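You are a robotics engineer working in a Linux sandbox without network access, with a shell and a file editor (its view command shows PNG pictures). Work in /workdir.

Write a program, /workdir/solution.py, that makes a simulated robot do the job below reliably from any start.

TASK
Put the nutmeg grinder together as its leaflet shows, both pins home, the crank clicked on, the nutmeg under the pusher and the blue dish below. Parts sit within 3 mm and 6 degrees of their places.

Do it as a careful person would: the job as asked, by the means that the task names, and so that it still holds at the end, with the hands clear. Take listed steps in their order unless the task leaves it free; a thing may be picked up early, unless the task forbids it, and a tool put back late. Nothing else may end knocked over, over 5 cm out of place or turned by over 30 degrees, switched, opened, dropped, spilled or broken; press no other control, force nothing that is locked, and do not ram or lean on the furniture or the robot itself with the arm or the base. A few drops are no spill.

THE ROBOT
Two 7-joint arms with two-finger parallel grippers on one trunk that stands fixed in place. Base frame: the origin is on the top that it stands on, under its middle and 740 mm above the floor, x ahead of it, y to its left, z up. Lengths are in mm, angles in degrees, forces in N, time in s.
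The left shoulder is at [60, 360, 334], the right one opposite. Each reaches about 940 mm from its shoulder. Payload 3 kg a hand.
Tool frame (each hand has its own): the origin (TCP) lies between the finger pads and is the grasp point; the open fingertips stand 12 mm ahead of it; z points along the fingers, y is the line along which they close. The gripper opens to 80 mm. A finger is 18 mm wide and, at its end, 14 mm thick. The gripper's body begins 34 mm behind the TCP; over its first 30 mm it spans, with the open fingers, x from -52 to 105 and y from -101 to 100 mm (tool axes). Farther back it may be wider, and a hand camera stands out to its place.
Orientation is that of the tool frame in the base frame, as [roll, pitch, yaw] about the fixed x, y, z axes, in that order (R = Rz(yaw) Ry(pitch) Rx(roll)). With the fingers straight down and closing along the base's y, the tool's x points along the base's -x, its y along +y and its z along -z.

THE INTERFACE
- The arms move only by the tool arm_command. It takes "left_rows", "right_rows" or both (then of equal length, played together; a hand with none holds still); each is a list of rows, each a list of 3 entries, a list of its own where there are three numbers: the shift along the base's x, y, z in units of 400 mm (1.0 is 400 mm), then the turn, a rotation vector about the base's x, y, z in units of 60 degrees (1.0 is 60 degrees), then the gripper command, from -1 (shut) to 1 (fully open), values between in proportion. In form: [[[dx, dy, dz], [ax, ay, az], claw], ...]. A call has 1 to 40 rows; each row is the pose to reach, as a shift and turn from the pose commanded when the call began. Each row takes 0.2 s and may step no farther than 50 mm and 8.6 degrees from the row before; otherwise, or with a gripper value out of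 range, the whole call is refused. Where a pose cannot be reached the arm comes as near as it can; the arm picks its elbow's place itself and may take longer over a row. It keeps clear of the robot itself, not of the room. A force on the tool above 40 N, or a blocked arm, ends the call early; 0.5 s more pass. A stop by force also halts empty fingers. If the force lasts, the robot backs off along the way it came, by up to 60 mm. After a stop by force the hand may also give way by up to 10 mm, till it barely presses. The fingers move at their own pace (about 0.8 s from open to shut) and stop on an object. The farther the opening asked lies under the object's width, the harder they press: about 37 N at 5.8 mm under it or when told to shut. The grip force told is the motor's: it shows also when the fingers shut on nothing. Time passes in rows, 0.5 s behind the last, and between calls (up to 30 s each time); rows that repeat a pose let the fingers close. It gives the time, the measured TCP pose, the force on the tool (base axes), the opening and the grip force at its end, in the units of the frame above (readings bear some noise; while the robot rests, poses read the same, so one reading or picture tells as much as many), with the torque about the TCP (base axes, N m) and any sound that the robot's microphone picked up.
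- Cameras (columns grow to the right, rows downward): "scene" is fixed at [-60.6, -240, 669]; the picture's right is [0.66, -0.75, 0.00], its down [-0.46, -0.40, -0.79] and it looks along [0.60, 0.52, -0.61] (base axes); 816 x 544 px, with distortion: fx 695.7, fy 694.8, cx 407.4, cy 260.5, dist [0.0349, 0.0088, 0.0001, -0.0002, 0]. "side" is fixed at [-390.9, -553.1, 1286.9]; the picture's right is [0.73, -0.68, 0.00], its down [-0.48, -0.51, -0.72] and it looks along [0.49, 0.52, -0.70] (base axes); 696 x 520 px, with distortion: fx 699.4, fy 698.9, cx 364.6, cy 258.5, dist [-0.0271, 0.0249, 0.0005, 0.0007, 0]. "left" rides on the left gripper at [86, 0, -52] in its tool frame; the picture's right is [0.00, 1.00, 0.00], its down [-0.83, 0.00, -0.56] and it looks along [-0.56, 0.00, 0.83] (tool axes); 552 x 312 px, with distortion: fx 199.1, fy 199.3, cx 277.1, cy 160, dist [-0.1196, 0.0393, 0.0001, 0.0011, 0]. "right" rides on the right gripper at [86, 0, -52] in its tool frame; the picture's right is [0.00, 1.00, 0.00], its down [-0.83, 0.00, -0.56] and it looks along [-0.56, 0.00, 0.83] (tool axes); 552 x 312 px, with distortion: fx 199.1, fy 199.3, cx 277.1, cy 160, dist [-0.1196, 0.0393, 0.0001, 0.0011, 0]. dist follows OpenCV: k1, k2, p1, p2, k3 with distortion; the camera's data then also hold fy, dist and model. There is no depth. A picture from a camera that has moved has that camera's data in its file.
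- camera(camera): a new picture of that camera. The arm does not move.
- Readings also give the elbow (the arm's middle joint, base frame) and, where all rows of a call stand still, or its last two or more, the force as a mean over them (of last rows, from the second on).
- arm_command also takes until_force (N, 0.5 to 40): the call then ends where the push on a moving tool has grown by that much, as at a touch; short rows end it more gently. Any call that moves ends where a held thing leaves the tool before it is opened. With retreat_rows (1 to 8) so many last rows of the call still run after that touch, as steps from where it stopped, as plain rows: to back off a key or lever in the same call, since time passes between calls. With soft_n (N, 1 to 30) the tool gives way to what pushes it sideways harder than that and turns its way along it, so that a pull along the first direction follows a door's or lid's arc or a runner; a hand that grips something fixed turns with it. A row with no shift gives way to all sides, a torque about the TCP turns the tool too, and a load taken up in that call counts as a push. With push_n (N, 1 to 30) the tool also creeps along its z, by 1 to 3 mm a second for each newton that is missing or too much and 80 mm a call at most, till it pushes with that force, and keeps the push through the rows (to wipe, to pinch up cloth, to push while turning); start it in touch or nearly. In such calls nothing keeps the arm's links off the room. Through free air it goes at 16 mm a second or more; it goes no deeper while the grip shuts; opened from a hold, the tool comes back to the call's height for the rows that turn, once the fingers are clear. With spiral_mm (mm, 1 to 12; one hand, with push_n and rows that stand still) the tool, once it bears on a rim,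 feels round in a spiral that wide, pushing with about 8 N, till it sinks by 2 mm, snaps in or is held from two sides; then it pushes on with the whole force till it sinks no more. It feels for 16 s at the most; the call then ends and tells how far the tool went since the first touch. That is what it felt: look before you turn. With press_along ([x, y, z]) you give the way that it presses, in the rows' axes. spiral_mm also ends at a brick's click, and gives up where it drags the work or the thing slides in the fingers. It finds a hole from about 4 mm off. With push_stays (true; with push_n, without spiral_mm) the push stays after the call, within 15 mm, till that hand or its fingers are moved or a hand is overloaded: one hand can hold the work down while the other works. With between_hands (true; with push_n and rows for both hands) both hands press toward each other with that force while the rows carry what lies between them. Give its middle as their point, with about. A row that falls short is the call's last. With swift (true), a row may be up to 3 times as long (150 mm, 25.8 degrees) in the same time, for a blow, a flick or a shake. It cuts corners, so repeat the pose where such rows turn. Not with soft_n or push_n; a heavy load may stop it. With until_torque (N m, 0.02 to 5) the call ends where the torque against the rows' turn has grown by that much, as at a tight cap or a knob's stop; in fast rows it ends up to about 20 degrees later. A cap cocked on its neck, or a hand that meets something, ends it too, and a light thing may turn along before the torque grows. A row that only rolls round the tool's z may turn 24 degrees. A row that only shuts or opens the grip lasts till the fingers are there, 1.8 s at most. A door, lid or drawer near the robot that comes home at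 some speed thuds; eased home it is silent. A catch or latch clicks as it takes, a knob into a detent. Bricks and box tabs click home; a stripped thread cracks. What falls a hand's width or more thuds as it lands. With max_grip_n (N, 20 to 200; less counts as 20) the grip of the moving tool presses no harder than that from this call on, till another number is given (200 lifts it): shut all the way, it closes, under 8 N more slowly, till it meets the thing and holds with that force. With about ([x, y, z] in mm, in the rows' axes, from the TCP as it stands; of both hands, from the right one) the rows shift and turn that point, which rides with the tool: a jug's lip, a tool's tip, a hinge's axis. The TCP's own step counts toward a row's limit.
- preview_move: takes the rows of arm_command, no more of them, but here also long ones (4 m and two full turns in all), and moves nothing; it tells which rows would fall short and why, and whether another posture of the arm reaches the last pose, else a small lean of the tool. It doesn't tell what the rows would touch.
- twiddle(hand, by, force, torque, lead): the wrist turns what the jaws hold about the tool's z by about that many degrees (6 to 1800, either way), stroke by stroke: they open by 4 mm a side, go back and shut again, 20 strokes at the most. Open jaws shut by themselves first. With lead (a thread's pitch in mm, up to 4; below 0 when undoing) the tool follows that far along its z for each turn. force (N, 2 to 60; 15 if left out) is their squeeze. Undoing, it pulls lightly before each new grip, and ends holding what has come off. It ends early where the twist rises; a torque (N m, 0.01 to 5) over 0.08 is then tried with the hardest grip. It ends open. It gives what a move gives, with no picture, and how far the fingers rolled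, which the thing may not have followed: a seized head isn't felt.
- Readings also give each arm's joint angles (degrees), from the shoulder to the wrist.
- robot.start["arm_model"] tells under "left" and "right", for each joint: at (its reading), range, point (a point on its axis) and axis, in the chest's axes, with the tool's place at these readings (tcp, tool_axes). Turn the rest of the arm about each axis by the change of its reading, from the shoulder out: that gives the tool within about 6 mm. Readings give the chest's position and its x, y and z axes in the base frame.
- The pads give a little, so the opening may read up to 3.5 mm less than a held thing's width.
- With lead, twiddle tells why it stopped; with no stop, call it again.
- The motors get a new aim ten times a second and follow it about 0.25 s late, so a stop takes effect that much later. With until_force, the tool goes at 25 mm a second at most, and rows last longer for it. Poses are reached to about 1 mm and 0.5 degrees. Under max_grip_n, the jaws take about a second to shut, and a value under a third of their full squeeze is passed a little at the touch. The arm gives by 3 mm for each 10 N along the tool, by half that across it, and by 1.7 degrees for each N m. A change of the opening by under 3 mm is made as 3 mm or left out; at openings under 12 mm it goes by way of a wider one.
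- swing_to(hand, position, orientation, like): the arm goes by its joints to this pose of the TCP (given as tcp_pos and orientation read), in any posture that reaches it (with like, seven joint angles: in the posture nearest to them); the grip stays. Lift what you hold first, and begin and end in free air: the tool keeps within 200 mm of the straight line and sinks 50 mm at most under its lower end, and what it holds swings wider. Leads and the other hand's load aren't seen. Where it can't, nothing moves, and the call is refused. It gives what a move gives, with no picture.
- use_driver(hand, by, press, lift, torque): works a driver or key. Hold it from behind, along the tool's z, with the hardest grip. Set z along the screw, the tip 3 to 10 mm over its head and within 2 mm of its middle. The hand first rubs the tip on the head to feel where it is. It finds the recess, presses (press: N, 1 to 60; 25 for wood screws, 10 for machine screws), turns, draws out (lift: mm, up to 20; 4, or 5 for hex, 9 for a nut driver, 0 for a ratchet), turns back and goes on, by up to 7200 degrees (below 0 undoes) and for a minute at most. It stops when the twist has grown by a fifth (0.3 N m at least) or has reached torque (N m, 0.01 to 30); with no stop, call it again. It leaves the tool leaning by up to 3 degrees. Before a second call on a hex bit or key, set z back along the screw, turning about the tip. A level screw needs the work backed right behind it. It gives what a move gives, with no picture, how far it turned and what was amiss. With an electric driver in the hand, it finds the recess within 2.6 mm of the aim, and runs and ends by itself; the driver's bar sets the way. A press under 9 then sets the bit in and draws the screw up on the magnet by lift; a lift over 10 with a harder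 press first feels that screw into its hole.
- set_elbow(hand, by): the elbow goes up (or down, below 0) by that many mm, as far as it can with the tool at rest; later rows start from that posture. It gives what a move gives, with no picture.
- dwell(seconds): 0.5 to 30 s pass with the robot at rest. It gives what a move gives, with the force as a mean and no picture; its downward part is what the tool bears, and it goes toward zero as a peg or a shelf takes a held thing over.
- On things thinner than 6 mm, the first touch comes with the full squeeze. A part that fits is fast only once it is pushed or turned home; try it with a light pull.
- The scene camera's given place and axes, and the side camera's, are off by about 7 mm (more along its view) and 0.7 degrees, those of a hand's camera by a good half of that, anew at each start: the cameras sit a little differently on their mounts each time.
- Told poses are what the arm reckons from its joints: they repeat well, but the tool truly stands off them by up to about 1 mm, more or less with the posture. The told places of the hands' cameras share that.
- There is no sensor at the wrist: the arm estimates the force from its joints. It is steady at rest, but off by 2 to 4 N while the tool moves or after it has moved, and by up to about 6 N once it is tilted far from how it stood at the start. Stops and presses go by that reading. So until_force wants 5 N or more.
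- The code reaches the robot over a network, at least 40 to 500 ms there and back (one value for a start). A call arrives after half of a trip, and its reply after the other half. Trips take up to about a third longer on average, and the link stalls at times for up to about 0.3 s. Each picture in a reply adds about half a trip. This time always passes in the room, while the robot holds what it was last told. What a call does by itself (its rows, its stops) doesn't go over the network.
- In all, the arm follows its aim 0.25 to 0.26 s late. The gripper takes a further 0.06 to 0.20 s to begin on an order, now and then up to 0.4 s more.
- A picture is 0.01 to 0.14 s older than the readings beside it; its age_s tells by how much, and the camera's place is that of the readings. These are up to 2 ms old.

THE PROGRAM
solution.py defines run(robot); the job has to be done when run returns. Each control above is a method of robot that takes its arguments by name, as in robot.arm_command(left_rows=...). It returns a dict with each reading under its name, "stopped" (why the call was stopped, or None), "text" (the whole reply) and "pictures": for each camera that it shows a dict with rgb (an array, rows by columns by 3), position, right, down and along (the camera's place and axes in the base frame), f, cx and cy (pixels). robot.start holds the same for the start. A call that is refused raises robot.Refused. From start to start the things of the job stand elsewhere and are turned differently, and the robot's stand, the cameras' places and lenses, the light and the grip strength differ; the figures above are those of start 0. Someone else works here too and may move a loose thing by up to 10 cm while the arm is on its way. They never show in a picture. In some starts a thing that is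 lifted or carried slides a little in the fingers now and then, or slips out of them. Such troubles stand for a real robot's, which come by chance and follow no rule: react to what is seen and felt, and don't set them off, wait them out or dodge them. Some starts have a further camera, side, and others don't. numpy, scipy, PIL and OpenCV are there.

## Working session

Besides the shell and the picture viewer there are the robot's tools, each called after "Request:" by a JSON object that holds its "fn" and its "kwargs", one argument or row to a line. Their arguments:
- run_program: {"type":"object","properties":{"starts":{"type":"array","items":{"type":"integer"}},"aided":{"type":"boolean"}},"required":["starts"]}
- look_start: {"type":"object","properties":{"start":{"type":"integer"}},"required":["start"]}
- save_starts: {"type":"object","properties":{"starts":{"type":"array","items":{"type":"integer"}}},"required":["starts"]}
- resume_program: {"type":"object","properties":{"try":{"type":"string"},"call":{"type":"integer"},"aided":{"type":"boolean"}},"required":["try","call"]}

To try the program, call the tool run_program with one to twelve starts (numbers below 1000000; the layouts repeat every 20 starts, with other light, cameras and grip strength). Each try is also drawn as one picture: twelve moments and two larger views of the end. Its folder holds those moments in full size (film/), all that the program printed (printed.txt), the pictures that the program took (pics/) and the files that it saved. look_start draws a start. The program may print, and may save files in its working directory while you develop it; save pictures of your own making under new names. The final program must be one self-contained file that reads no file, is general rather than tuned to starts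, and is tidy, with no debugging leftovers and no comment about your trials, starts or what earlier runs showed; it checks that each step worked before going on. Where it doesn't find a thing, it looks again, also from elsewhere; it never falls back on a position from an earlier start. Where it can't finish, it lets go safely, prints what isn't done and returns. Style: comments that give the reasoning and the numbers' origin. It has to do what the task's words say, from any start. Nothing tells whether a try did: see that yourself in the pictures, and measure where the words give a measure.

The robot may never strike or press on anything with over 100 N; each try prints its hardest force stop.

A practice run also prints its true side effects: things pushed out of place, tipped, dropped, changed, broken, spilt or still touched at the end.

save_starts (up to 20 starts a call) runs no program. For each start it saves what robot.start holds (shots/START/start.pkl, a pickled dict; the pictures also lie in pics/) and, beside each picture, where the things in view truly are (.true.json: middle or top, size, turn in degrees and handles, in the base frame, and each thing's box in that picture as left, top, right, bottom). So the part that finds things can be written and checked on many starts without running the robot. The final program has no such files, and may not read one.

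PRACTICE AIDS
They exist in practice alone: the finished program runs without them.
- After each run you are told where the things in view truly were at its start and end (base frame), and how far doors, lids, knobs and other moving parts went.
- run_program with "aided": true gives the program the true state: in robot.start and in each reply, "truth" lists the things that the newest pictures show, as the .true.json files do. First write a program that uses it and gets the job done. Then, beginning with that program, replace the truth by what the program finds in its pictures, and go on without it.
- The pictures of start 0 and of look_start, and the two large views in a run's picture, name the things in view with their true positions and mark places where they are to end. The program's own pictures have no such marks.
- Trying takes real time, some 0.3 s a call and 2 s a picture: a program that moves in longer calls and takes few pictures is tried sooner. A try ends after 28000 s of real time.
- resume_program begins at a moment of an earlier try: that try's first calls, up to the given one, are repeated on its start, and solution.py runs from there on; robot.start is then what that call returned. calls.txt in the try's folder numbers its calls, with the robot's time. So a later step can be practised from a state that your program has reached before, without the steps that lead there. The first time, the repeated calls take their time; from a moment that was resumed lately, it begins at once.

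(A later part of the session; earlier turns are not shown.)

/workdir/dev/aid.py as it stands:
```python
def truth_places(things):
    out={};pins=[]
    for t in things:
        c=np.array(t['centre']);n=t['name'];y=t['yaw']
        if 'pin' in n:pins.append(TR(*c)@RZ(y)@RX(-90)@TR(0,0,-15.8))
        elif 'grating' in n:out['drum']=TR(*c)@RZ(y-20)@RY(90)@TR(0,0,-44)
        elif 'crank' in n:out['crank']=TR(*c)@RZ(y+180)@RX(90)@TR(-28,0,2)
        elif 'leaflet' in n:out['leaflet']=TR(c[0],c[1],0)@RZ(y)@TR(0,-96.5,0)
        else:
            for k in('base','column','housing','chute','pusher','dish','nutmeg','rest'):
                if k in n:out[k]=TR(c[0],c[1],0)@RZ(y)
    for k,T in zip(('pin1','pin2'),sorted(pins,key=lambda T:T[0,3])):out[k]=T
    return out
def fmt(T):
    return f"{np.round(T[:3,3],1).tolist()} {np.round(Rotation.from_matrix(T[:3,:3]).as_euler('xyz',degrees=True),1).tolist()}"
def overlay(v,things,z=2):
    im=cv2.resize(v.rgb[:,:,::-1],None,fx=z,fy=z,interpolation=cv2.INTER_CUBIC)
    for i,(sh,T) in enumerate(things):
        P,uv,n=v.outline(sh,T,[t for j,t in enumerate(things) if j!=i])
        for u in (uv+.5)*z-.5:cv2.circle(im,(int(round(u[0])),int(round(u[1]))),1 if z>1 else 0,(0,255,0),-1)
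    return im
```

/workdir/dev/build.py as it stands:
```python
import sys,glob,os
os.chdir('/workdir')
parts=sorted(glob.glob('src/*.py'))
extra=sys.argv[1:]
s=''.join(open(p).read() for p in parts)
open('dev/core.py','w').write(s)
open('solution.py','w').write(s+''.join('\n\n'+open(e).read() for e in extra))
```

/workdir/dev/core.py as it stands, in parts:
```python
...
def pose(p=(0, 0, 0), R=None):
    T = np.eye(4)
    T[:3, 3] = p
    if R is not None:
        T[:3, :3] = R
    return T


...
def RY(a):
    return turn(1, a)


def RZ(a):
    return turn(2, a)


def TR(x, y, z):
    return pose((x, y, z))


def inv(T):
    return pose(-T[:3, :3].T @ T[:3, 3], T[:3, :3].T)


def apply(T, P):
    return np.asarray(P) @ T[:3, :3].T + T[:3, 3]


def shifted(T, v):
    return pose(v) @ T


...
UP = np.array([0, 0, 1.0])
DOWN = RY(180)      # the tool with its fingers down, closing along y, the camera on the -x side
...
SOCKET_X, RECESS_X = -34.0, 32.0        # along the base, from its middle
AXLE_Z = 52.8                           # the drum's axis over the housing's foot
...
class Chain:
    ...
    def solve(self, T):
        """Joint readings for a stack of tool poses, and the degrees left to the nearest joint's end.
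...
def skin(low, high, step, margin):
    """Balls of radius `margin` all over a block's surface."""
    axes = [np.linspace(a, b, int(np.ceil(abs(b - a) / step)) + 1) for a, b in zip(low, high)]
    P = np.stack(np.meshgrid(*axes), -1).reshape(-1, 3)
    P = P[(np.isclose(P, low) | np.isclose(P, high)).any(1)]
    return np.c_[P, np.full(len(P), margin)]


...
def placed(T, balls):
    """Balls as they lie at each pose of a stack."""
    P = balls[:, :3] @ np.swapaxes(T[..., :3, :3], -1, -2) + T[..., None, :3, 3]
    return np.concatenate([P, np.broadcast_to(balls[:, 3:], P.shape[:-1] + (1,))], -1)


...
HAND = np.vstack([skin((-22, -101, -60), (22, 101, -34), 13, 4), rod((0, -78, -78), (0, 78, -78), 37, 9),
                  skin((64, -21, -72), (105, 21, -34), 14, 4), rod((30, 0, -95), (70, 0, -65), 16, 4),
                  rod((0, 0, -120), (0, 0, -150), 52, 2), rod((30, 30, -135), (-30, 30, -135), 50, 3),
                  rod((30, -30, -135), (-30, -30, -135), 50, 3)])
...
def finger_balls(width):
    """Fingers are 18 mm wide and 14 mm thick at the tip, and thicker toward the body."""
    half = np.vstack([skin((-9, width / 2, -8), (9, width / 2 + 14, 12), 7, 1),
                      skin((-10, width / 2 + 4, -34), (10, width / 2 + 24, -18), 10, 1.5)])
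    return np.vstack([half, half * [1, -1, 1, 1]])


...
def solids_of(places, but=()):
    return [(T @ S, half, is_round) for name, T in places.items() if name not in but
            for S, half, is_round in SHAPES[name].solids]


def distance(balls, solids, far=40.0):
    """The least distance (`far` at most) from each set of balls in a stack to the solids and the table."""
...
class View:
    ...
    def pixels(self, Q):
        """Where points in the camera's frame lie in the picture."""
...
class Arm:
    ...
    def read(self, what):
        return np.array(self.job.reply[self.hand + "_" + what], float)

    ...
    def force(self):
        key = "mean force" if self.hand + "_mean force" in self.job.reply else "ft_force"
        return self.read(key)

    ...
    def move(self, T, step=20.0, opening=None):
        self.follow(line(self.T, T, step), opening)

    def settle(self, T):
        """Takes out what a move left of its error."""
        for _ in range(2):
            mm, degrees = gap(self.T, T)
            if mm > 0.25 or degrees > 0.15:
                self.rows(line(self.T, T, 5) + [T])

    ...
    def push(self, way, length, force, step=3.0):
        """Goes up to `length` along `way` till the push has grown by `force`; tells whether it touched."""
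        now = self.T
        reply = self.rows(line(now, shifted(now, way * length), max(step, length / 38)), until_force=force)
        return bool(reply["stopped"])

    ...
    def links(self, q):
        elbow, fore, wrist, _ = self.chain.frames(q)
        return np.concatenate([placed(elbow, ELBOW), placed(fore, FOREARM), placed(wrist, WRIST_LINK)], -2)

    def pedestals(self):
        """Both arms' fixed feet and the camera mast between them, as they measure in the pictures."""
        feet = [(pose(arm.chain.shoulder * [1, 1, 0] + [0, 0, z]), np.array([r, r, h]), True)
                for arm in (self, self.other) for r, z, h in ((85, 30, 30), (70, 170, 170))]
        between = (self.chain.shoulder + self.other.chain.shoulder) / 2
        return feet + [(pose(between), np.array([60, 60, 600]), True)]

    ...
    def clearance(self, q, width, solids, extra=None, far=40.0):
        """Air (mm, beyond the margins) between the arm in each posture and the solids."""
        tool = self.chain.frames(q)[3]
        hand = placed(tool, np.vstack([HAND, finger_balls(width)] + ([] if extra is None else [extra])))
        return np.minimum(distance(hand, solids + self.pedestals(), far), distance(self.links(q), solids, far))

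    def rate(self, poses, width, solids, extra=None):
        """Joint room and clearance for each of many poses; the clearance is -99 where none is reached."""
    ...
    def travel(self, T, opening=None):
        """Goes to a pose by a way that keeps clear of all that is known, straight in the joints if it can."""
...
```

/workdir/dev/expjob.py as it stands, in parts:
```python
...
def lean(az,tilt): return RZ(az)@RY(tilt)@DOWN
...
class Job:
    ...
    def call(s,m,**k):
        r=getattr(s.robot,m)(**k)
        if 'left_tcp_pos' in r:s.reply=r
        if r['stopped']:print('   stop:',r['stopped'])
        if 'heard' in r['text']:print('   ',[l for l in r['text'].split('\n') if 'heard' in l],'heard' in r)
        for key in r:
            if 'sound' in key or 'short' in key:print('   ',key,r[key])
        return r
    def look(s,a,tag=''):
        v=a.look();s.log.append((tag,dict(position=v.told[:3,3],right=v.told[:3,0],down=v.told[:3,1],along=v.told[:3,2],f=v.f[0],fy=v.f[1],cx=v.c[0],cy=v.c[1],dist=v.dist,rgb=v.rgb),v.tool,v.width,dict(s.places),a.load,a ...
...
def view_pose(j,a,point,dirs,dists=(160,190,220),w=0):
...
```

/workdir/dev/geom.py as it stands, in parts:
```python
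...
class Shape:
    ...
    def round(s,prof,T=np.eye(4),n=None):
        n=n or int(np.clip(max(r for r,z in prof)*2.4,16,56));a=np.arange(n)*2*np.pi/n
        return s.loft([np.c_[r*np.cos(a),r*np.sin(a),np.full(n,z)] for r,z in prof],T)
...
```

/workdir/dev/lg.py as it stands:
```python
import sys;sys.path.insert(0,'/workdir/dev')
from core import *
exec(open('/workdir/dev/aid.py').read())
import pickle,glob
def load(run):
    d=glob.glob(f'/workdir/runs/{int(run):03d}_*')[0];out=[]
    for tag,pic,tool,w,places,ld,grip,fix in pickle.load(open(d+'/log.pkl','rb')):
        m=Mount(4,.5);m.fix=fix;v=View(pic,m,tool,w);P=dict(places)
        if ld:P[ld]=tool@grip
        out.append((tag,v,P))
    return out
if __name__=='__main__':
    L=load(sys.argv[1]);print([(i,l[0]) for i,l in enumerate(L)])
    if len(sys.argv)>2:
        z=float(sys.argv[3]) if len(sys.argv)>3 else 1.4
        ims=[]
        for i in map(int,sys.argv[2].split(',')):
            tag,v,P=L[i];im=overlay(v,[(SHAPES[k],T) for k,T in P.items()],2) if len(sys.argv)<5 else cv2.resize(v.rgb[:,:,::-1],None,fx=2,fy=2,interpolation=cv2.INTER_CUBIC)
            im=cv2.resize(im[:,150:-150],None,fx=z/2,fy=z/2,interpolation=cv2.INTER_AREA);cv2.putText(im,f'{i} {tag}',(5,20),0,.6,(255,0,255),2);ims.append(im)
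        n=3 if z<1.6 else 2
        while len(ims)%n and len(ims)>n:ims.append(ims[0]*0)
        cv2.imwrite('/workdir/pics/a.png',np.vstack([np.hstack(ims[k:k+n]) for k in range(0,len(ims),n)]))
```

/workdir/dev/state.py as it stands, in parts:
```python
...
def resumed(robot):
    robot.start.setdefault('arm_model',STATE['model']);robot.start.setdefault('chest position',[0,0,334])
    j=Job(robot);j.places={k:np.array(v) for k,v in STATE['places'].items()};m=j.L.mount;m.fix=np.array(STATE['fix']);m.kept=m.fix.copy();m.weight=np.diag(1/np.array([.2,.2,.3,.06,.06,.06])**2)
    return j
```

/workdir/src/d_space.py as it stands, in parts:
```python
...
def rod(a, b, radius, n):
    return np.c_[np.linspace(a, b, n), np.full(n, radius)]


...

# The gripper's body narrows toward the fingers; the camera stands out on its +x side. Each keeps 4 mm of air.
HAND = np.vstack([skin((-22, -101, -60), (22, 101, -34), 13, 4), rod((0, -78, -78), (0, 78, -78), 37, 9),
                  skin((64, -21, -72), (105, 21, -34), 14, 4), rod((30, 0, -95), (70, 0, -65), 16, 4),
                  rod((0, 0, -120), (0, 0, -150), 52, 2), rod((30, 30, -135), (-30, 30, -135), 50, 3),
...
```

View /workdir/runs/019_start0/film.png

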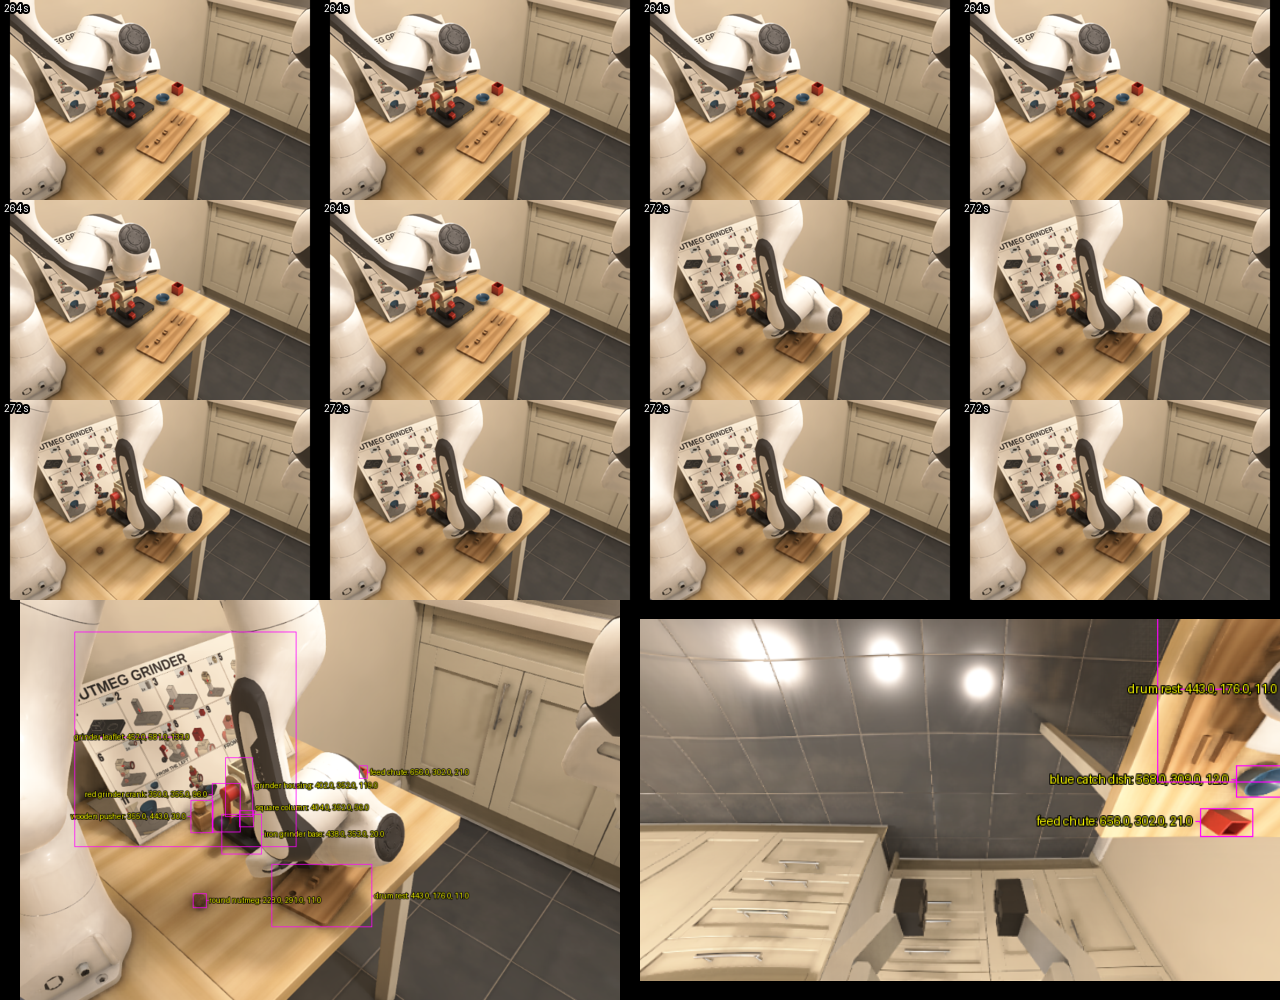

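```bash
cd /workdir; cat > dev/exp3.py <<'E'
def run(robot):
    j=resumed(robot);L=j.L;R=j.R;P=j.places
    col=P['base']@TR(SOCKET_X,0,0)
    P['crank']=col@TR(-51.8,0,72.5+AXLE_Z)@RY(90);P['drum']=col@TR(41,0,72.5+AXLE_Z)@RZ(180)@RY(90)
    S=solids_of(P)
    big=np.vstack([HAND,finger_balls(0),skin((-55,-101,-110),(0,101,-45),15,2)])
    for a in (R,):
      for t,roll in ((50,0),(58,0),(64,0),(72,0),(80,0),(72,8),(72,-8),(64,20),(64,-20)):
        C=np.array([TR(x,y,25)@lean(az,t)@RZ(roll) for x in range(100,720,20) for y in range(100,450,20) for az in range(-180,180,15)])
        tail=C[:,:3,3]-C[:,:3,2]*130;C=C[(tail[:,1]>60)&(tail[:,0]<680)&(tail[:,0]>100)&(tail[:,1]<450)]
        q,room=a.chain.solve(C);C=C[room>8];q=q[room>8];room=a.chain.solve(TR(0,0,70)@C)[1];C=C[room>8];q=q[room>8]
        if not len(C):print(t,'none');continue
        up=TR(0,0,500);b=placed(up@C,big);air=distance(b,[(up@T,h,r) for T,h,r in S+a.pedestals()],60)
        air=np.minimum(air,distance(a.links(q)+[0,0,500,0],[(up@T,h,r) for T,h,r in S],60))
        T=shifted(C[air.argmax()],[0,0,70])
        if air.max()<5:print(t,'no air',air.max());continue
        a.travel(T,0)
        hb=placed(T,np.vstack([HAND,finger_balls(0)]));low=95-(hb[:,2]-hb[:,3]).min();lk=a.links(q[air.argmax()]);
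        a.push(-UP,90,6,2.5);print(t,roll,'air',air.max().round(),'model',low.round(1),'links',(25-(lk[:,2]-lk[:,3]).min()).round(),'touch',fmt(a.T),'up in tool',a.T[2,:3].round(3),a.read('moment'),a.force().round(1));robot.camera(camera='scene');a.move(T)
E
python3 dev/build.py dev/aid.py dev/expjob.py dev/state.py dev/exp3.py
```

```text
(no output)
```

Request:
{"fn": "resume_program", "kwargs": {
  "try": "015_start0",
  "call": 190,
  "aided": true
}}

```text
start 0: the program crashed; ended at 282 s after 4 calls; force stops 0; side effects: none; picture: runs/020_start0/film.png
truly, at the start (base frame, mm): iron grinder base middle [438.0, 352.0, 20.0], turned 0.0 degrees; square column middle [305.0, 348.0, 40.0], turned 3.0 degrees; lock pin middle [385.0, 148.0, 19.0], turned 11.0 degrees; grinder housing middle [184.0, 179.0, 47.0], turned -108.0 degrees; lock pin middle [434.0, 157.0, 19.0], turned 11.0 degrees; grating drum middle [505.0, 185.0, 39.0], turned -149.0 degrees; feed chute middle [656.0, 302.0, 21.0], turned 90.0 degrees; round nutmeg middle [228.0, 291.0, 11.0], turned 177.0 degrees; wooden pusher middle [355.0, 443.0, 30.0], turned 177.0 degrees; blue catch dish middle [568.0, 309.0, 12.0], turned -136.0 degrees; red grinder crank middle [265.0, 178.0, 14.0], turned -90.0 degrees; grinder leaflet middle [452.0, 581.0, 133.0], turned 0.0 degrees; drum rest middle [446.0, 174.0, 11.0], turned 11.0 degrees
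truly, at the end (base frame, mm): iron grinder base middle [438.0, 353.0, 20.0], turned 0.0 degrees; square column middle [404.0, 352.0, 56.0], turned 0.0 degrees; lock pin middle [404.0, 342.0, 29.0], turned -1.0 degrees; grinder housing middle [402.0, 352.0, 119.0], turned -1.0 degrees; lock pin middle [404.0, 342.0, 83.0], turned -1.0 degrees; grating drum middle [401.0, 352.0, 124.0], turned 89.0 degrees; feed chute middle [656.0, 302.0, 21.0], turned 90.0 degrees; round nutmeg middle [228.0, 291.0, 11.0], turned 177.0 degrees; wooden pusher middle [355.0, 443.0, 30.0], turned 177.0 degrees; blue catch dish middle [568.0, 309.0, 12.0], turned -136.0 degrees; red grinder crank middle [350.0, 355.0, 96.0], turned -92.0 degrees; drum rest middle [444.0, 174.0, 11.0], turned 9.0 degrees; grinder leaflet middle [452.0, 581.0, 133.0], turned 0.0 degrees
   stop: stopped in row 34 (right hand): the force on the tool changed by as much as was asked; the commanded pose now lies on the row's line, as far along as the tool got
50 0 air 40.0 model 15.6 links -43.0 touch [639.9, 159.5, 14.6] [-179.9, -50.0, 105.0] up in tool [ 0.766 -0.001 -0.643] [ 0.25  0.26 -0.22] [-2.5  0.2  0.6]
Traceback (most recent call last):
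  File "solution.py", line 872, in run
    a.travel(T,0)
    ~~~~~~~~^^^^^
  File "solution.py", line 734, in travel
    raise Trouble(f"the {self.hand} arm finds no clear way")
<run_path>.Trouble: the right arm finds no clear way
```

```bash
cd /workdir; python3 - <<'E'
s=open('dev/exp3.py').read()
s=s.replace("        a.travel(T,0)\n","        try:a.travel(T,0)\n        except Trouble as e:print(t,e,fmt(T));continue\n")
s=s.replace("for a in (R,):","L.travel(TR(350,400,400)@DOWN)\n    for a in (R,):").replace("(50,0),","")
s=s.replace("a.move(T)","a.move(shifted(T,UP*30))")
s=s.replace("T=shifted(C[air.argmax()],[0,0,70])","air=np.minimum(air,20)+np.minimum(a.chain.room(q),25)*.3;T=shifted(C[air.argmax()],[0,0,70])")
open('dev/exp3.py','w').write(s)
E
python3 dev/build.py dev/aid.py dev/expjob.py dev/state.py dev/exp3.py
```

```text
(no output)
```

Request:
{"fn": "resume_program", "kwargs": {
  "try": "015_start0",
  "call": 190,
  "aided": true
}}

```text
start 0: the program ran to its end; ended at 373 s after 30 calls; force stops 0; side effects: none; picture: runs/021_start0/film.png
truly, at the start (base frame, mm): iron grinder base middle [438.0, 352.0, 20.0], turned 0.0 degrees; square column middle [305.0, 348.0, 40.0], turned 3.0 degrees; lock pin middle [385.0, 148.0, 19.0], turned 11.0 degrees; grinder housing middle [184.0, 179.0, 47.0], turned -108.0 degrees; lock pin middle [434.0, 157.0, 19.0], turned 11.0 degrees; grating drum middle [505.0, 185.0, 39.0], turned -149.0 degrees; feed chute middle [656.0, 302.0, 21.0], turned 90.0 degrees; round nutmeg middle [228.0, 291.0, 11.0], turned 177.0 degrees; wooden pusher middle [355.0, 443.0, 30.0], turned 177.0 degrees; blue catch dish middle [568.0, 309.0, 12.0], turned -136.0 degrees; red grinder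 crank middle [265.0, 178.0, 14.0], turned -90.0 degrees; grinder leaflet middle [452.0, 581.0, 133.0], turned 0.0 degrees; drum rest middle [446.0, 174.0, 11.0], turned 11.0 degrees
truly, at the end (base frame, mm): iron grinder base middle [438.0, 353.0, 20.0], turned 0.0 degrees; square column middle [404.0, 352.0, 56.0], turned 0.0 degrees; lock pin middle [404.0, 342.0, 29.0], turned -1.0 degrees; grinder housing middle [402.0, 352.0, 119.0], turned -1.0 degrees; lock pin middle [404.0, 342.0, 83.0], turned -1.0 degrees; grating drum middle [401.0, 352.0, 124.0], turned 89.0 degrees; feed chute middle [656.0, 302.0, 21.0], turned 90.0 degrees; round nutmeg middle [228.0, 291.0, 11.0], turned 177.0 degrees; wooden pusher middle [355.0, 443.0, 30.0], turned 177.0 degrees; blue catch dish middle [568.0, 309.0, 12.0], turned -136.0 degrees; red grinder crank middle [350.0, 355.0, 96.0], turned -92.0 degrees; black dome cap middle [-132.0, 110.0, 9.0], turned 90.0 degrees; drum rest middle [444.0, 174.0, 11.0], turned 9.0 degrees; grinder leaflet middle [452.0, 581.0, 133.0], turned 0.0 degrees; steel crank middle [-267.0, 81.0, 9.0], turned 90.0 degrees; catch drawer middle [-165.0, -225.0, 20.0], turned 90.0 degrees
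   stop: stopped in row 32 (right hand): the force on the tool changed by as much as was asked; the commanded pose now lies on the row's line, as far along as the tool got
58 0 air 28.0 model 15.0 links -25.0 touch [100.2, 120.0, 20.4] [179.9, -58.1, -165.1] up in tool [ 0.849  0.001 -0.528] [ 0.45  0.02 -0.36] [-0.4 -1.7  3.6]
   stop: stopped in row 30 (right hand): the force on the tool changed by as much as was asked; the commanded pose now lies on the row's line, as far along as the tool got
64 0 air 28.0 model 17.8 links -11.0 touch [99.9, 100.2, 26.9] [179.6, -64.0, -134.7] up in tool [ 0.899  0.003 -0.438] [ 0.49 -0.16 -0.15] [-1.4 -1.7  3.1]
   stop: stopped in row 26 (right hand): the force on the tool changed by as much as was asked; the commanded pose now lies on the row's line, as far along as the tool got
72 0 air 28.0 model 36.8 links 9.0 touch [100.1, 101.1, 35.4] [-179.4, -72.0, -165.6] up in tool [ 0.951 -0.003 -0.309] [ 0.46 -0.3  -0.17] [-1.2 -0.9  3.6]
80 the right arm did not get where it was sent (None) [100.0, 220.0, 95.0] [180.0, -80.0, 135.0]
   stop: stopped in row 25 (right hand): the force on the tool changed by as much as was asked; the commanded pose now lies on the row's line, as far along as the tool got
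72 8 air 28.0 model 40.5 links 9.0 touch [99.7, 100.0, 37.0] [-156.2, -70.2, 169.8] up in tool [ 0.941 -0.137 -0.31 ] [ 0.44 -0.12 -0.29] [-0.1 -2.1  3.4]
   stop: stopped in row 25 (right hand): the force on the tool changed by as much as was asked; the commanded pose now lies on the row's line, as far along as the tool got
72 -8 air 28.0 model 40.5 links 9.0 touch [100.7, 99.6, 37.2] [156.5, -70.5, -125.5] up in tool [ 0.943  0.133 -0.306] [ 0.57 -0.25 -0.09] [-1.2 -1.6  4.4]
   stop: stopped in row 28 (right hand): the force on the tool changed by as much as was asked; the commanded pose now lies on the row's line, as far along as the tool got
64 20 air 28.0 model 38.7 links -11.0 touch [99.8, 100.3, 28.5] [-145.1, -57.3, 170.6] up in tool [ 0.842 -0.309 -0.443] [ 0.51 -0.17 -0.36] [-0.8 -2.6  4.9]
   stop: stopped in row 28 (right hand): the force on the tool changed by as much as was asked; the commanded pose now lies on the row's line, as far along as the tool got
64 -20 air 28.0 model 38.7 links -11.0 touch [100.1, 100.6, 29.1] [144.7, -57.6, -95.0] up in tool [ 0.844  0.31  -0.437] [ 0.41 -0.09 -0.25] [ 0.9 -0.4  3.7]
```

```bash
cd /workdir; python3 - <<'E'
s=open('src/d_space.py').read()
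s=s.replace("""# The gripper's body narrows toward the fingers; the camera stands out on its +x side. Each keeps 4 mm of air.
HAND = np.vstack([skin((-22, -101, -60), (22, 101, -34), 13, 4), rod((0, -78, -78), (0, 78, -78), 37, 9),
""","""# The gripper's body narrows toward the fingers; the camera stands out on its +x side and a plug on its
# -x side. Each keeps 4 mm of air.
HAND = np.vstack([skin((-22, -101, -60), (22, 101, -34), 13, 4), rod((0, -78, -78), (0, 78, -78), 37, 9),
                  skin((-52, -16, -100), (-30, 16, -44), 14, 4),
""")
open('src/d_space.py','w').write(s)
E
cat > dev/exp3.py <<'E'
def tr(j,names):
    for t in j.reply.get('truth',[]):
        if any(n in t['name'] for n in names) and 'rest' not in t['name']:print('    T',t['name'],np.round(t['centre'],1),t['yaw'],t['size'])
def run(robot):
    j=resumed(robot);L=j.L;R=j.R;P=j.places
    try:
        def col():return P['base']@TR(SOCKET_X,0,0)
        P['crank']=col()@TR(-51.8,0,72.5+AXLE_Z)@RY(90);P['drum']=col()@TR(41,0,72.5+AXLE_Z)@RZ(180)@RY(90)
        def see():
            T=view_pose(j,L,col()[:3,3]+[0,-24,50],[(175,30),(175,40),(170,50)])
            L.travel(T,0);j.look(L,'see');tr(j,['pin','base'])
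        ay=col()[:3,1]
        for z,t in((83,55),):
            cs=[(az,t) for az in(-90,) for t in range(35,80,5)]
            Ts=np.array([col()@TR(0,-22-19.5,z)@lean(az,t)@TR(-9,0,-12) for az,t in cs]);S=solids_of(P,but=['pin1' if z<50 else 'pin2']);sc=np.full(len(cs),99.)
            for X in(Ts,pose(-ay*25+UP*10)@Ts):
                room,air=L.rate(X,0,S);sc=np.minimum(sc,np.minimum(room,air*3+8))
            print(cs[sc.argmax()],sc.max());T=Ts[sc.argmax()];assert sc.max()>8
            L.travel(shifted(T,-ay*25+UP*10),0);L.move(shifted(T,-ay*8),5);L.settle(shifted(T,-ay*8))
            for k in range(18):
                j.call('arm_command',left_rows=[[(ay*1/400).tolist(),[0,0,0],-1]]*3)
                print(k,((L.T[:3,3]-T[:3,3])@ay).round(1),(L.force()@ay).round(1))
                if L.force()@ay<-10:break
                if k%3==2:j.look(L,'push');tr(j,['pin','base','housing'])
            j.look(L,'push');tr(j,['pin','base','housing'])
            L.move(shifted(T,-ay*25),5)
        see()
    finally:
        pickle.dump(j.log,open('log.pkl','wb'))
E
python3 dev/build.py dev/aid.py dev/expjob.py dev/state.py dev/exp3.py
```

```text
(no output)
```

Request:
{"fn": "resume_program", "kwargs": {
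  "try": "015_start0",
  "call": 190,
  "aided": true
}}

```text
start 0: the program ran to its end; ended at 293 s after 26 calls; force stops 0; side effects: none; picture: runs/022_start0/film.png
truly, at the start (base frame, mm): iron grinder base middle [438.0, 352.0, 20.0], turned 0.0 degrees; square column middle [305.0, 348.0, 40.0], turned 3.0 degrees; lock pin middle [385.0, 148.0, 19.0], turned 11.0 degrees; grinder housing middle [184.0, 179.0, 47.0], turned -108.0 degrees; lock pin middle [434.0, 157.0, 19.0], turned 11.0 degrees; grating drum middle [505.0, 185.0, 39.0], turned -149.0 degrees; feed chute middle [656.0, 302.0, 21.0], turned 90.0 degrees; round nutmeg middle [228.0, 291.0, 11.0], turned 177.0 degrees; wooden pusher middle [355.0, 443.0, 30.0], turned 177.0 degrees; blue catch dish middle [568.0, 309.0, 12.0], turned -136.0 degrees; red grinder crank middle [265.0, 178.0, 14.0], turned -90.0 degrees; grinder leaflet middle [452.0, 581.0, 133.0], turned 0.0 degrees; drum rest middle [446.0, 174.0, 11.0], turned 11.0 degrees
truly, at the end (base frame, mm): iron grinder base middle [438.0, 353.0, 20.0], turned 0.0 degrees; square column middle [404.0, 353.0, 56.0], turned 0.0 degrees; lock pin middle [404.0, 342.0, 29.0], turned -1.0 degrees; grinder housing middle [402.0, 353.0, 119.0], turned 0.0 degrees; lock pin middle [404.0, 344.0, 83.0], turned 0.0 degrees; grating drum middle [401.0, 353.0, 124.0], turned 90.0 degrees; feed chute middle [656.0, 302.0, 21.0], turned 90.0 degrees; round nutmeg middle [228.0, 291.0, 11.0], turned 177.0 degrees; wooden pusher middle [355.0, 443.0, 30.0], turned 177.0 degrees; blue catch dish middle [568.0, 309.0, 12.0], turned -136.0 degrees; red grinder crank middle [350.0, 355.0, 96.0], turned -89.0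 degrees; drum rest middle [444.0, 174.0, 11.0], turned 9.0 degrees; grinder leaflet middle [452.0, 581.0, 133.0], turned 0.0 degrees
(-90, 75) 38.34913359440685
0 -7.6 -0.6
1 -6.0 0.0
2 -5.4 0.5
    T iron grinder base [438. 353.  20.] 0.0 [150.0, 104.0, 39.0]
    T lock pin [404. 342.  29.] -1.0 [18.0, 18.0, 71.0]
    T grinder housing [402. 352. 119.] -1.0 [54.0, 56.0, 93.0]
    T lock pin [404. 342.  83.] -1.0 [18.0, 18.0, 71.0]
3 -4.0 -0.3
4 -3.6 -0.7
5 -2.1 -0.8
    T iron grinder base [438. 353.  20.] 0.0 [150.0, 104.0, 39.0]
    T lock pin [404. 342.  29.] -1.0 [18.0, 18.0, 71.0]
    T grinder housing [401. 354. 119.] 0.0 [54.0, 56.0, 93.0]
    T lock pin [404. 345.  83.] 0.0 [18.0, 18.0, 71.0]
6 -1.6 -2.8
7 -1.4 -3.8
8 -1.2 -5.4
    T iron grinder base [438. 353.  20.] 0.0 [150.0, 104.0, 39.0]
    T lock pin [404. 342.  29.] -1.0 [18.0, 18.0, 71.0]
    T grinder housing [401. 355. 119.] 0.0 [54.0, 56.0, 93.0]
    T lock pin [404. 346.  83.] 0.0 [18.0, 18.0, 71.0]
9 -0.7 -6.4
10 -0.2 -7.7
11 0.4 -8.3
    T iron grinder base [438. 353.  20.] 0.0 [150.0, 104.0, 39.0]
    T lock pin [404. 342.  30.] -1.0 [18.0, 18.0, 71.0]
    T grinder housing [402. 357. 119.] 0.0 [54.0, 56.0, 93.0]
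    T lock pin [404. 347.  84.] 0.0 [18.0, 18.0, 71.0]
12 0.6 -10.5
    T iron grinder base [438. 353.  20.] 0.0 [150.0, 104.0, 39.0]
    T lock pin [404. 342.  30.] -1.0 [18.0, 18.0, 71.0]
    T grinder housing [402. 358. 119.] 0.0 [54.0, 56.0, 93.0]
    T lock pin [404. 347.  84.] 0.0 [18.0, 18.0, 71.0]
    T iron grinder base [438. 353.  20.] 0.0 [150.0, 104.0, 39.0]
    T lock pin [404. 342.  29.] -1.0 [18.0, 18.0, 71.0]
    T lock pin [404. 344.  83.] 0.0 [18.0, 18.0, 71.0]
```

```bash
cd /workdir; python3 - <<'E'
import sys;sys.path.insert(0,'dev')
from lg import *
def crop(v,p,r,z):
    u=v.pixels(apply(inv(v.T),p));M=np.array([[z,0,z*(r-u[0])],[0,z,z*(r-u[1])]])
    return cv2.warpAffine(v.rgb[:,:,::-1],M,(int(2*r*z),)*2,flags=cv2.INTER_CUBIC)
L=load(22);t,v,P=L[-1];ims=[crop(v,P['pin2'][:3,3],30,8)]
L=load(10)
for t,v,P in L:
    if t in('pre pin1','put pin1','pre pin2','put pin2','in pin1','in pin2'):ims.append(crop(v,P[t[-4:]][:3,3],48,5))
L=load(18);t,v,P=L[-1];ims.insert(1,crop(v,P['pin2'][:3,3],30,8))
cv2.imwrite('pics/a.png',np.vstack([np.hstack(ims[:4]),np.hstack(ims[4:8])]))
E
```

```text
(no output)
```

View /workdir/pics/a.png

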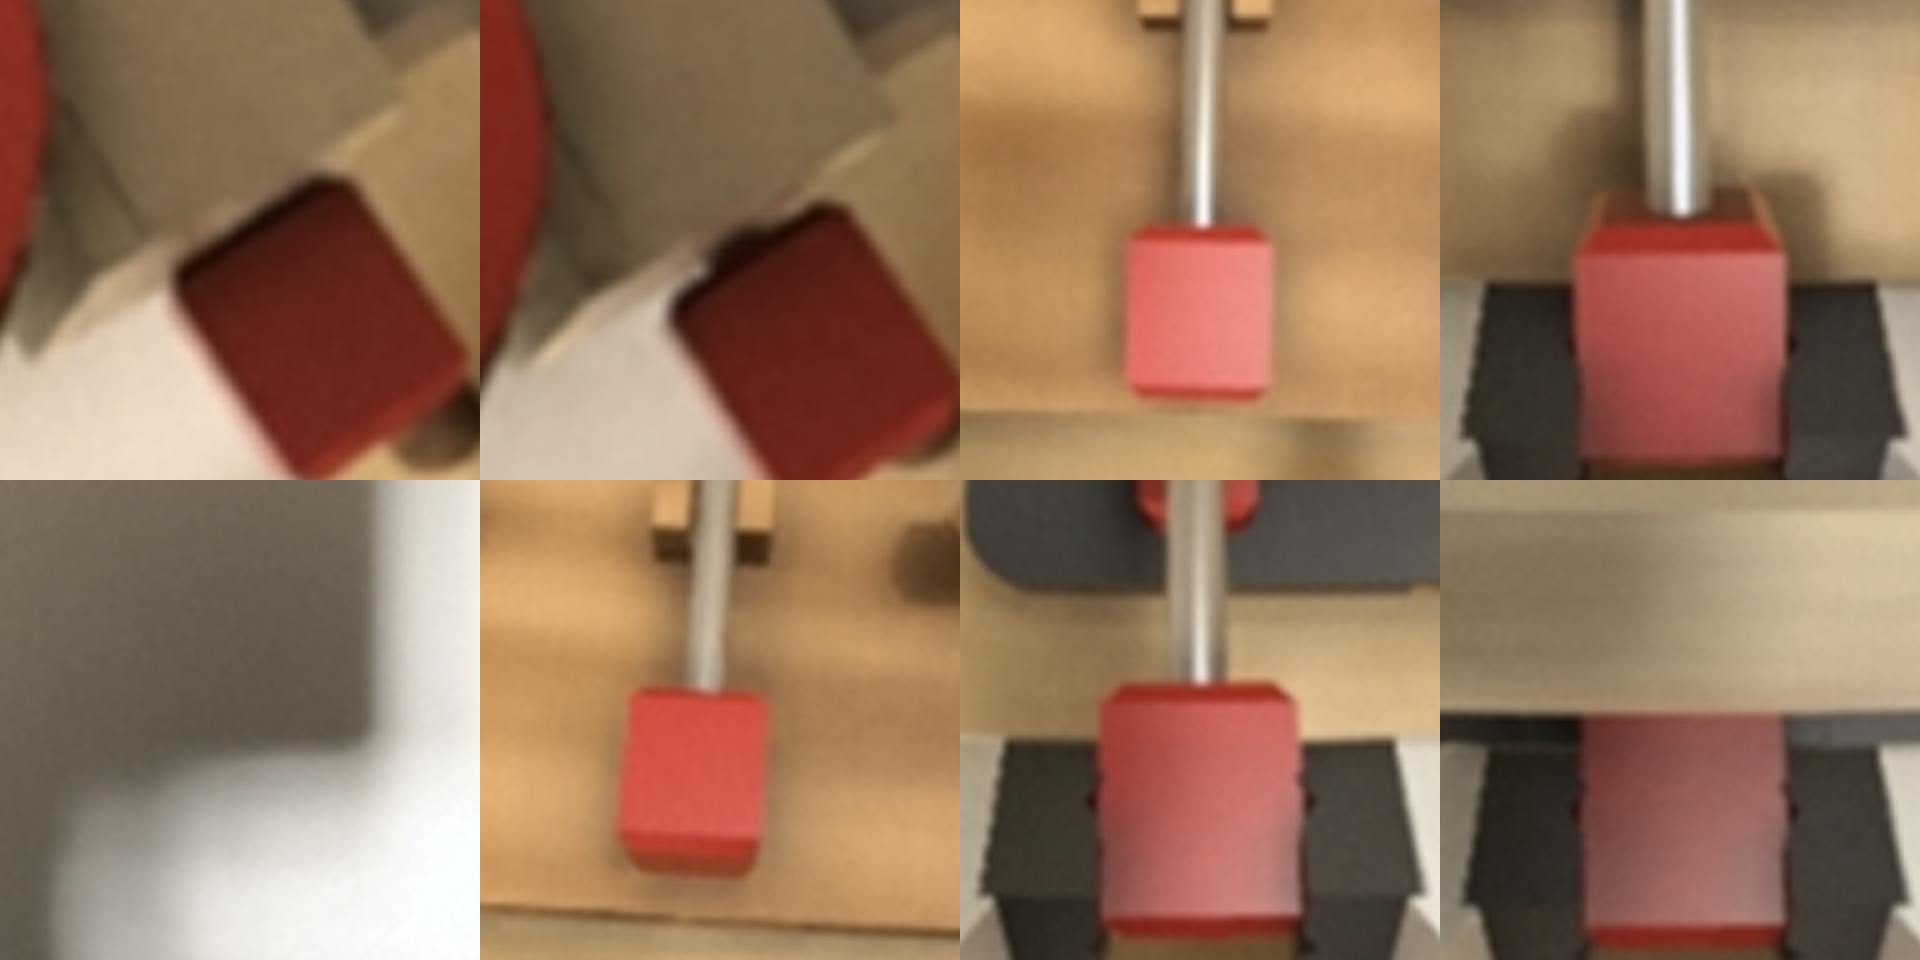

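```bash
cd /workdir
python3 - <<'E'
import cv2,numpy as np
ims=[cv2.resize(cv2.imread(f'shots/{k}/pics/000_scene.png'),(400,267),interpolation=cv2.INTER_AREA) for k in range(20)]
for k,i in enumerate(ims):cv2.putText(i,str(k),(5,22),0,.8,(255,0,255),2)
cv2.imwrite('pics/a.png',np.vstack([np.hstack(ims[k:k+5]) for k in range(0,20,5)]))
E
```

```text
(no output)
```

View /workdir/pics/a.png

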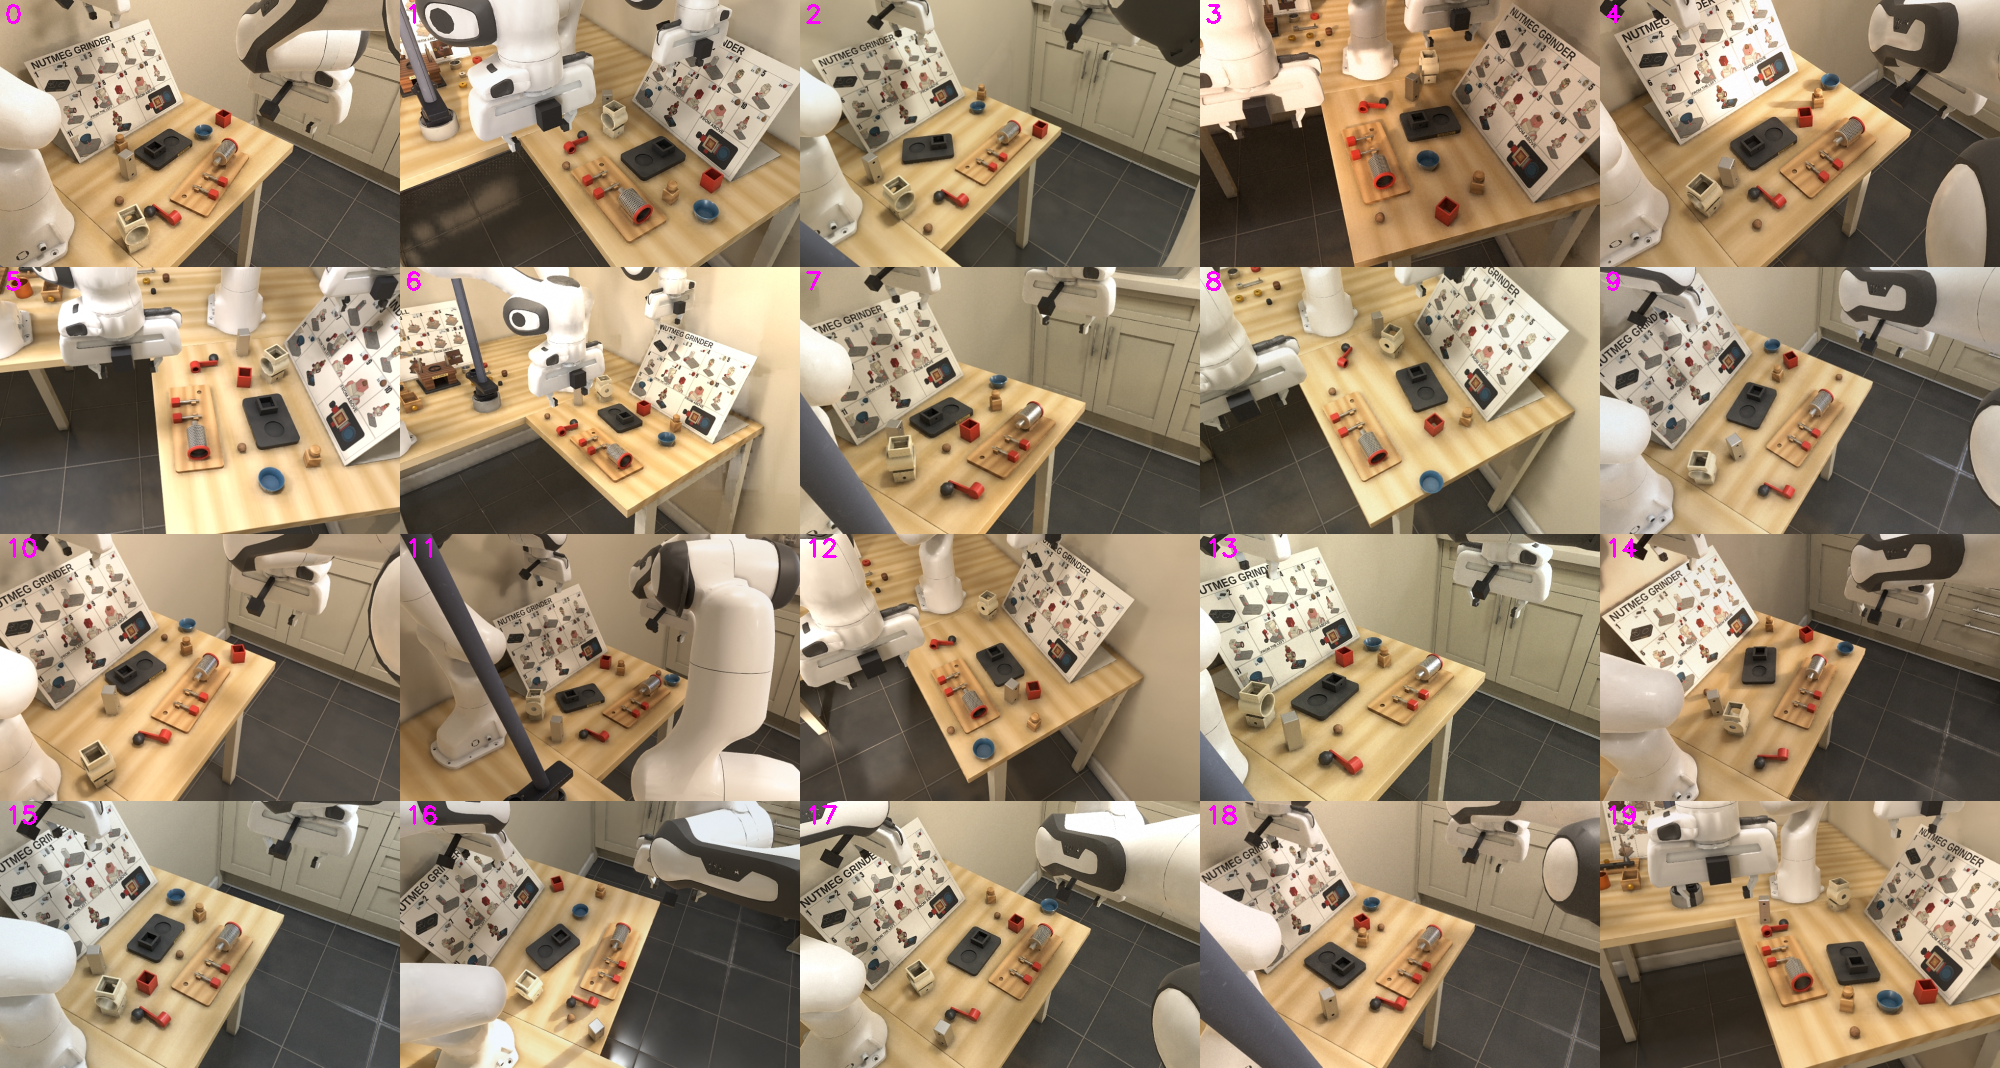

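```bash
cd /workdir; python3 - <<'E'
import pickle,json,numpy as np
for k in range(20):
    s=pickle.load(open(f'shots/{k}/start.pkl','rb'));out=[]
    for c in('scene','side'):
        p=s['pictures'][c];a=np.array(p['along']);P=np.array(p['position']);out.append((P-a*P[2]/a[2])[:2].round())
    T={}
    for c in('scene','side','left','right'):
        d=json.load(open(f'shots/{k}/pics/000_{c}.true.json'));d=d['things'] if isinstance(d,dict) else d
        for t in d:T[t['name']]=t['centre']
    names=[n for n in T if n in('iron grinder base','square column','grinder housing','feed chute','round nutmeg','wooden pusher','blue catch dish','red grinder crank','drum rest')]
    C=np.array([T[n] for n in names])
    print(k,out,'parts',C.min(0)[:2],C.max(0)[:2],len(names),'leaf',T['grinder leaflet'][:2],'L',np.round(s['left_tcp_pos']),'sh',np.round(s['arm_model']['left']['point'][0]))
E
python3 - <<'E'
import sys;sys.path.insert(0,'/workdir/dev')
from lg import *
L=load(10);ims=[]
t,v,P=L[1]
for t,v,P in L[:5:2]+load(16)[3:4]:
    X,Y=np.meshgrid(np.arange(-135,135,.3),np.arange(65,-65,-.3));R=P['rest'] if t=='cal' else TR(444,174,0)@RZ(9)
    uv=v.pixels(apply(inv(v.T)@R,np.stack([X,Y,0*X+16],-1))).astype(np.float32)
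    im=cv2.remap(v.rgb[:,:,::-1],uv[...,0],uv[...,1],cv2.INTER_CUBIC)
    for x in range(-120,130,20):cv2.putText(im,str(x),(int((x+135)/.3),12),0,.4,(255,0,0),1);im[:20,int((x+135)/.3)]=0
    for y in range(-60,70,20):cv2.putText(im,str(y),(0,int((65-y)/.3)),0,.4,(255,0,0),1);im[int((65-y)/.3),:20]=0
    ims.append(im)
cv2.imwrite('/workdir/pics/a.png',np.vstack([np.hstack(ims[:2]),np.hstack(ims[2:])]))
E
```

```text
0 [array([596., 335.]), array([510., 409.])] parts [184. 174.] [656. 443.] 9 leaf [452.0, 581.0] L [432. 539. 350.] sh [ 60. 360.   0.]
1 [array([252., 394.]), array([255., 401.])] parts [195. 228.] [640. 497.] 9 leaf [396.0, 647.0] L [410. 532. 243.] sh [ 60. 360.   0.]
2 [array([598., 253.]), array([240., 321.])] parts [170. 117.] [689. 405.] 9 leaf [452.0, 560.0] L [465. 484. 294.] sh [ 60. 360.   0.]
3 [array([374., 378.]), array([596., 386.])] parts [174. 249.] [666. 522.] 9 leaf [473.0, 670.0] L [408. 475. 281.] sh [ 60. 360.   0.]
4 [array([514., 314.]), array([483., 379.])] parts [192. 149.] [682. 348.] 9 leaf [445.0, 554.0] L [307. 458. 338.] sh [ 60. 360.   0.]
5 [array([341., 209.]), array([556., 305.])] parts [209. 169.] [625. 416.] 9 leaf [398.0, 576.0] L [385. 540. 274.] sh [ 60. 360.   0.]
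6 [array([171., 413.]), array([182., 255.])] parts [199. 134.] [577. 439.] 9 leaf [468.0, 574.0] L [385. 539. 313.] sh [ 60. 360.   0.]
7 [array([617., 312.]), array([243., 235.])] parts [219. 160.] [656. 382.] 9 leaf [433.0, 570.0] L [465. 486. 299.] sh [ 60. 360.   0.]
8 [array([436., 417.]), array([543., 361.])] parts [187. 247.] [705. 515.] 9 leaf [426.0, 673.0] L [446. 502. 342.] sh [ 60. 360.   0.]
9 [array([543., 221.]), array([497., 301.])] parts [191.  89.] [672. 387.] 9 leaf [399.0, 512.0] L [400. 473. 276.] sh [ 60. 360.   0.]
10 [array([584., 266.]), array([460., 194.])] parts [166. 178.] [699. 416.] 9 leaf [438.0, 566.0] L [444. 505. 330.] sh [ 60. 360.   0.]
11 [array([589., 332.]), array([325., 148.])] parts [190.  56.] [668. 311.] 9 leaf [460.0, 464.0] L [458. 463. 333.] sh [ 60. 360.   0.]
12 [array([420., 390.]), array([293., 381.])] parts [217. 146.] [680. 466.] 9 leaf [410.0, 627.0] L [385. 545. 328.] sh [ 60. 360.   0.]
13 [array([598., 305.]), array([211., 353.])] parts [213. 173.] [629. 426.] 9 leaf [441.0, 576.0] L [337. 490. 313.] sh [ 60. 360.   0.]
14 [array([558., 259.]), array([369., 221.])] parts [214. 135.] [665. 436.] 9 leaf [457.0, 581.0] L [432. 536. 352.] sh [ 60. 360.   0.]
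15 [array([549., 270.]), array([275., 252.])] parts [216. 171.] [609. 420.] 9 leaf [440.0, 583.0] L [366. 482. 326.] sh [ 60. 360.   0.]
16 [array([526., 244.]), array([422., 192.])] parts [198. 105.] [653. 443.] 9 leaf [400.0, 584.0] L [419. 526. 292.] sh [ 60. 360.   0.]
17 [array([551., 257.]), array([324., 175.])] parts [181. 131.] [710. 359.] 9 leaf [379.0, 529.0] L [329. 435. 352.] sh [ 60. 360.   0.]
18 [array([581., 281.]), array([324., 248.])] parts [159. 149.] [619. 521.] 9 leaf [438.0, 581.0] L [419. 516. 283.] sh [ 60. 360.   0.]
19 [array([275., 297.]), array([256., 295.])] parts [193. 212.] [675. 477.] 9 leaf [455.0, 611.0] L [437. 510. 326.] sh [ 60. 360.   0.]
```

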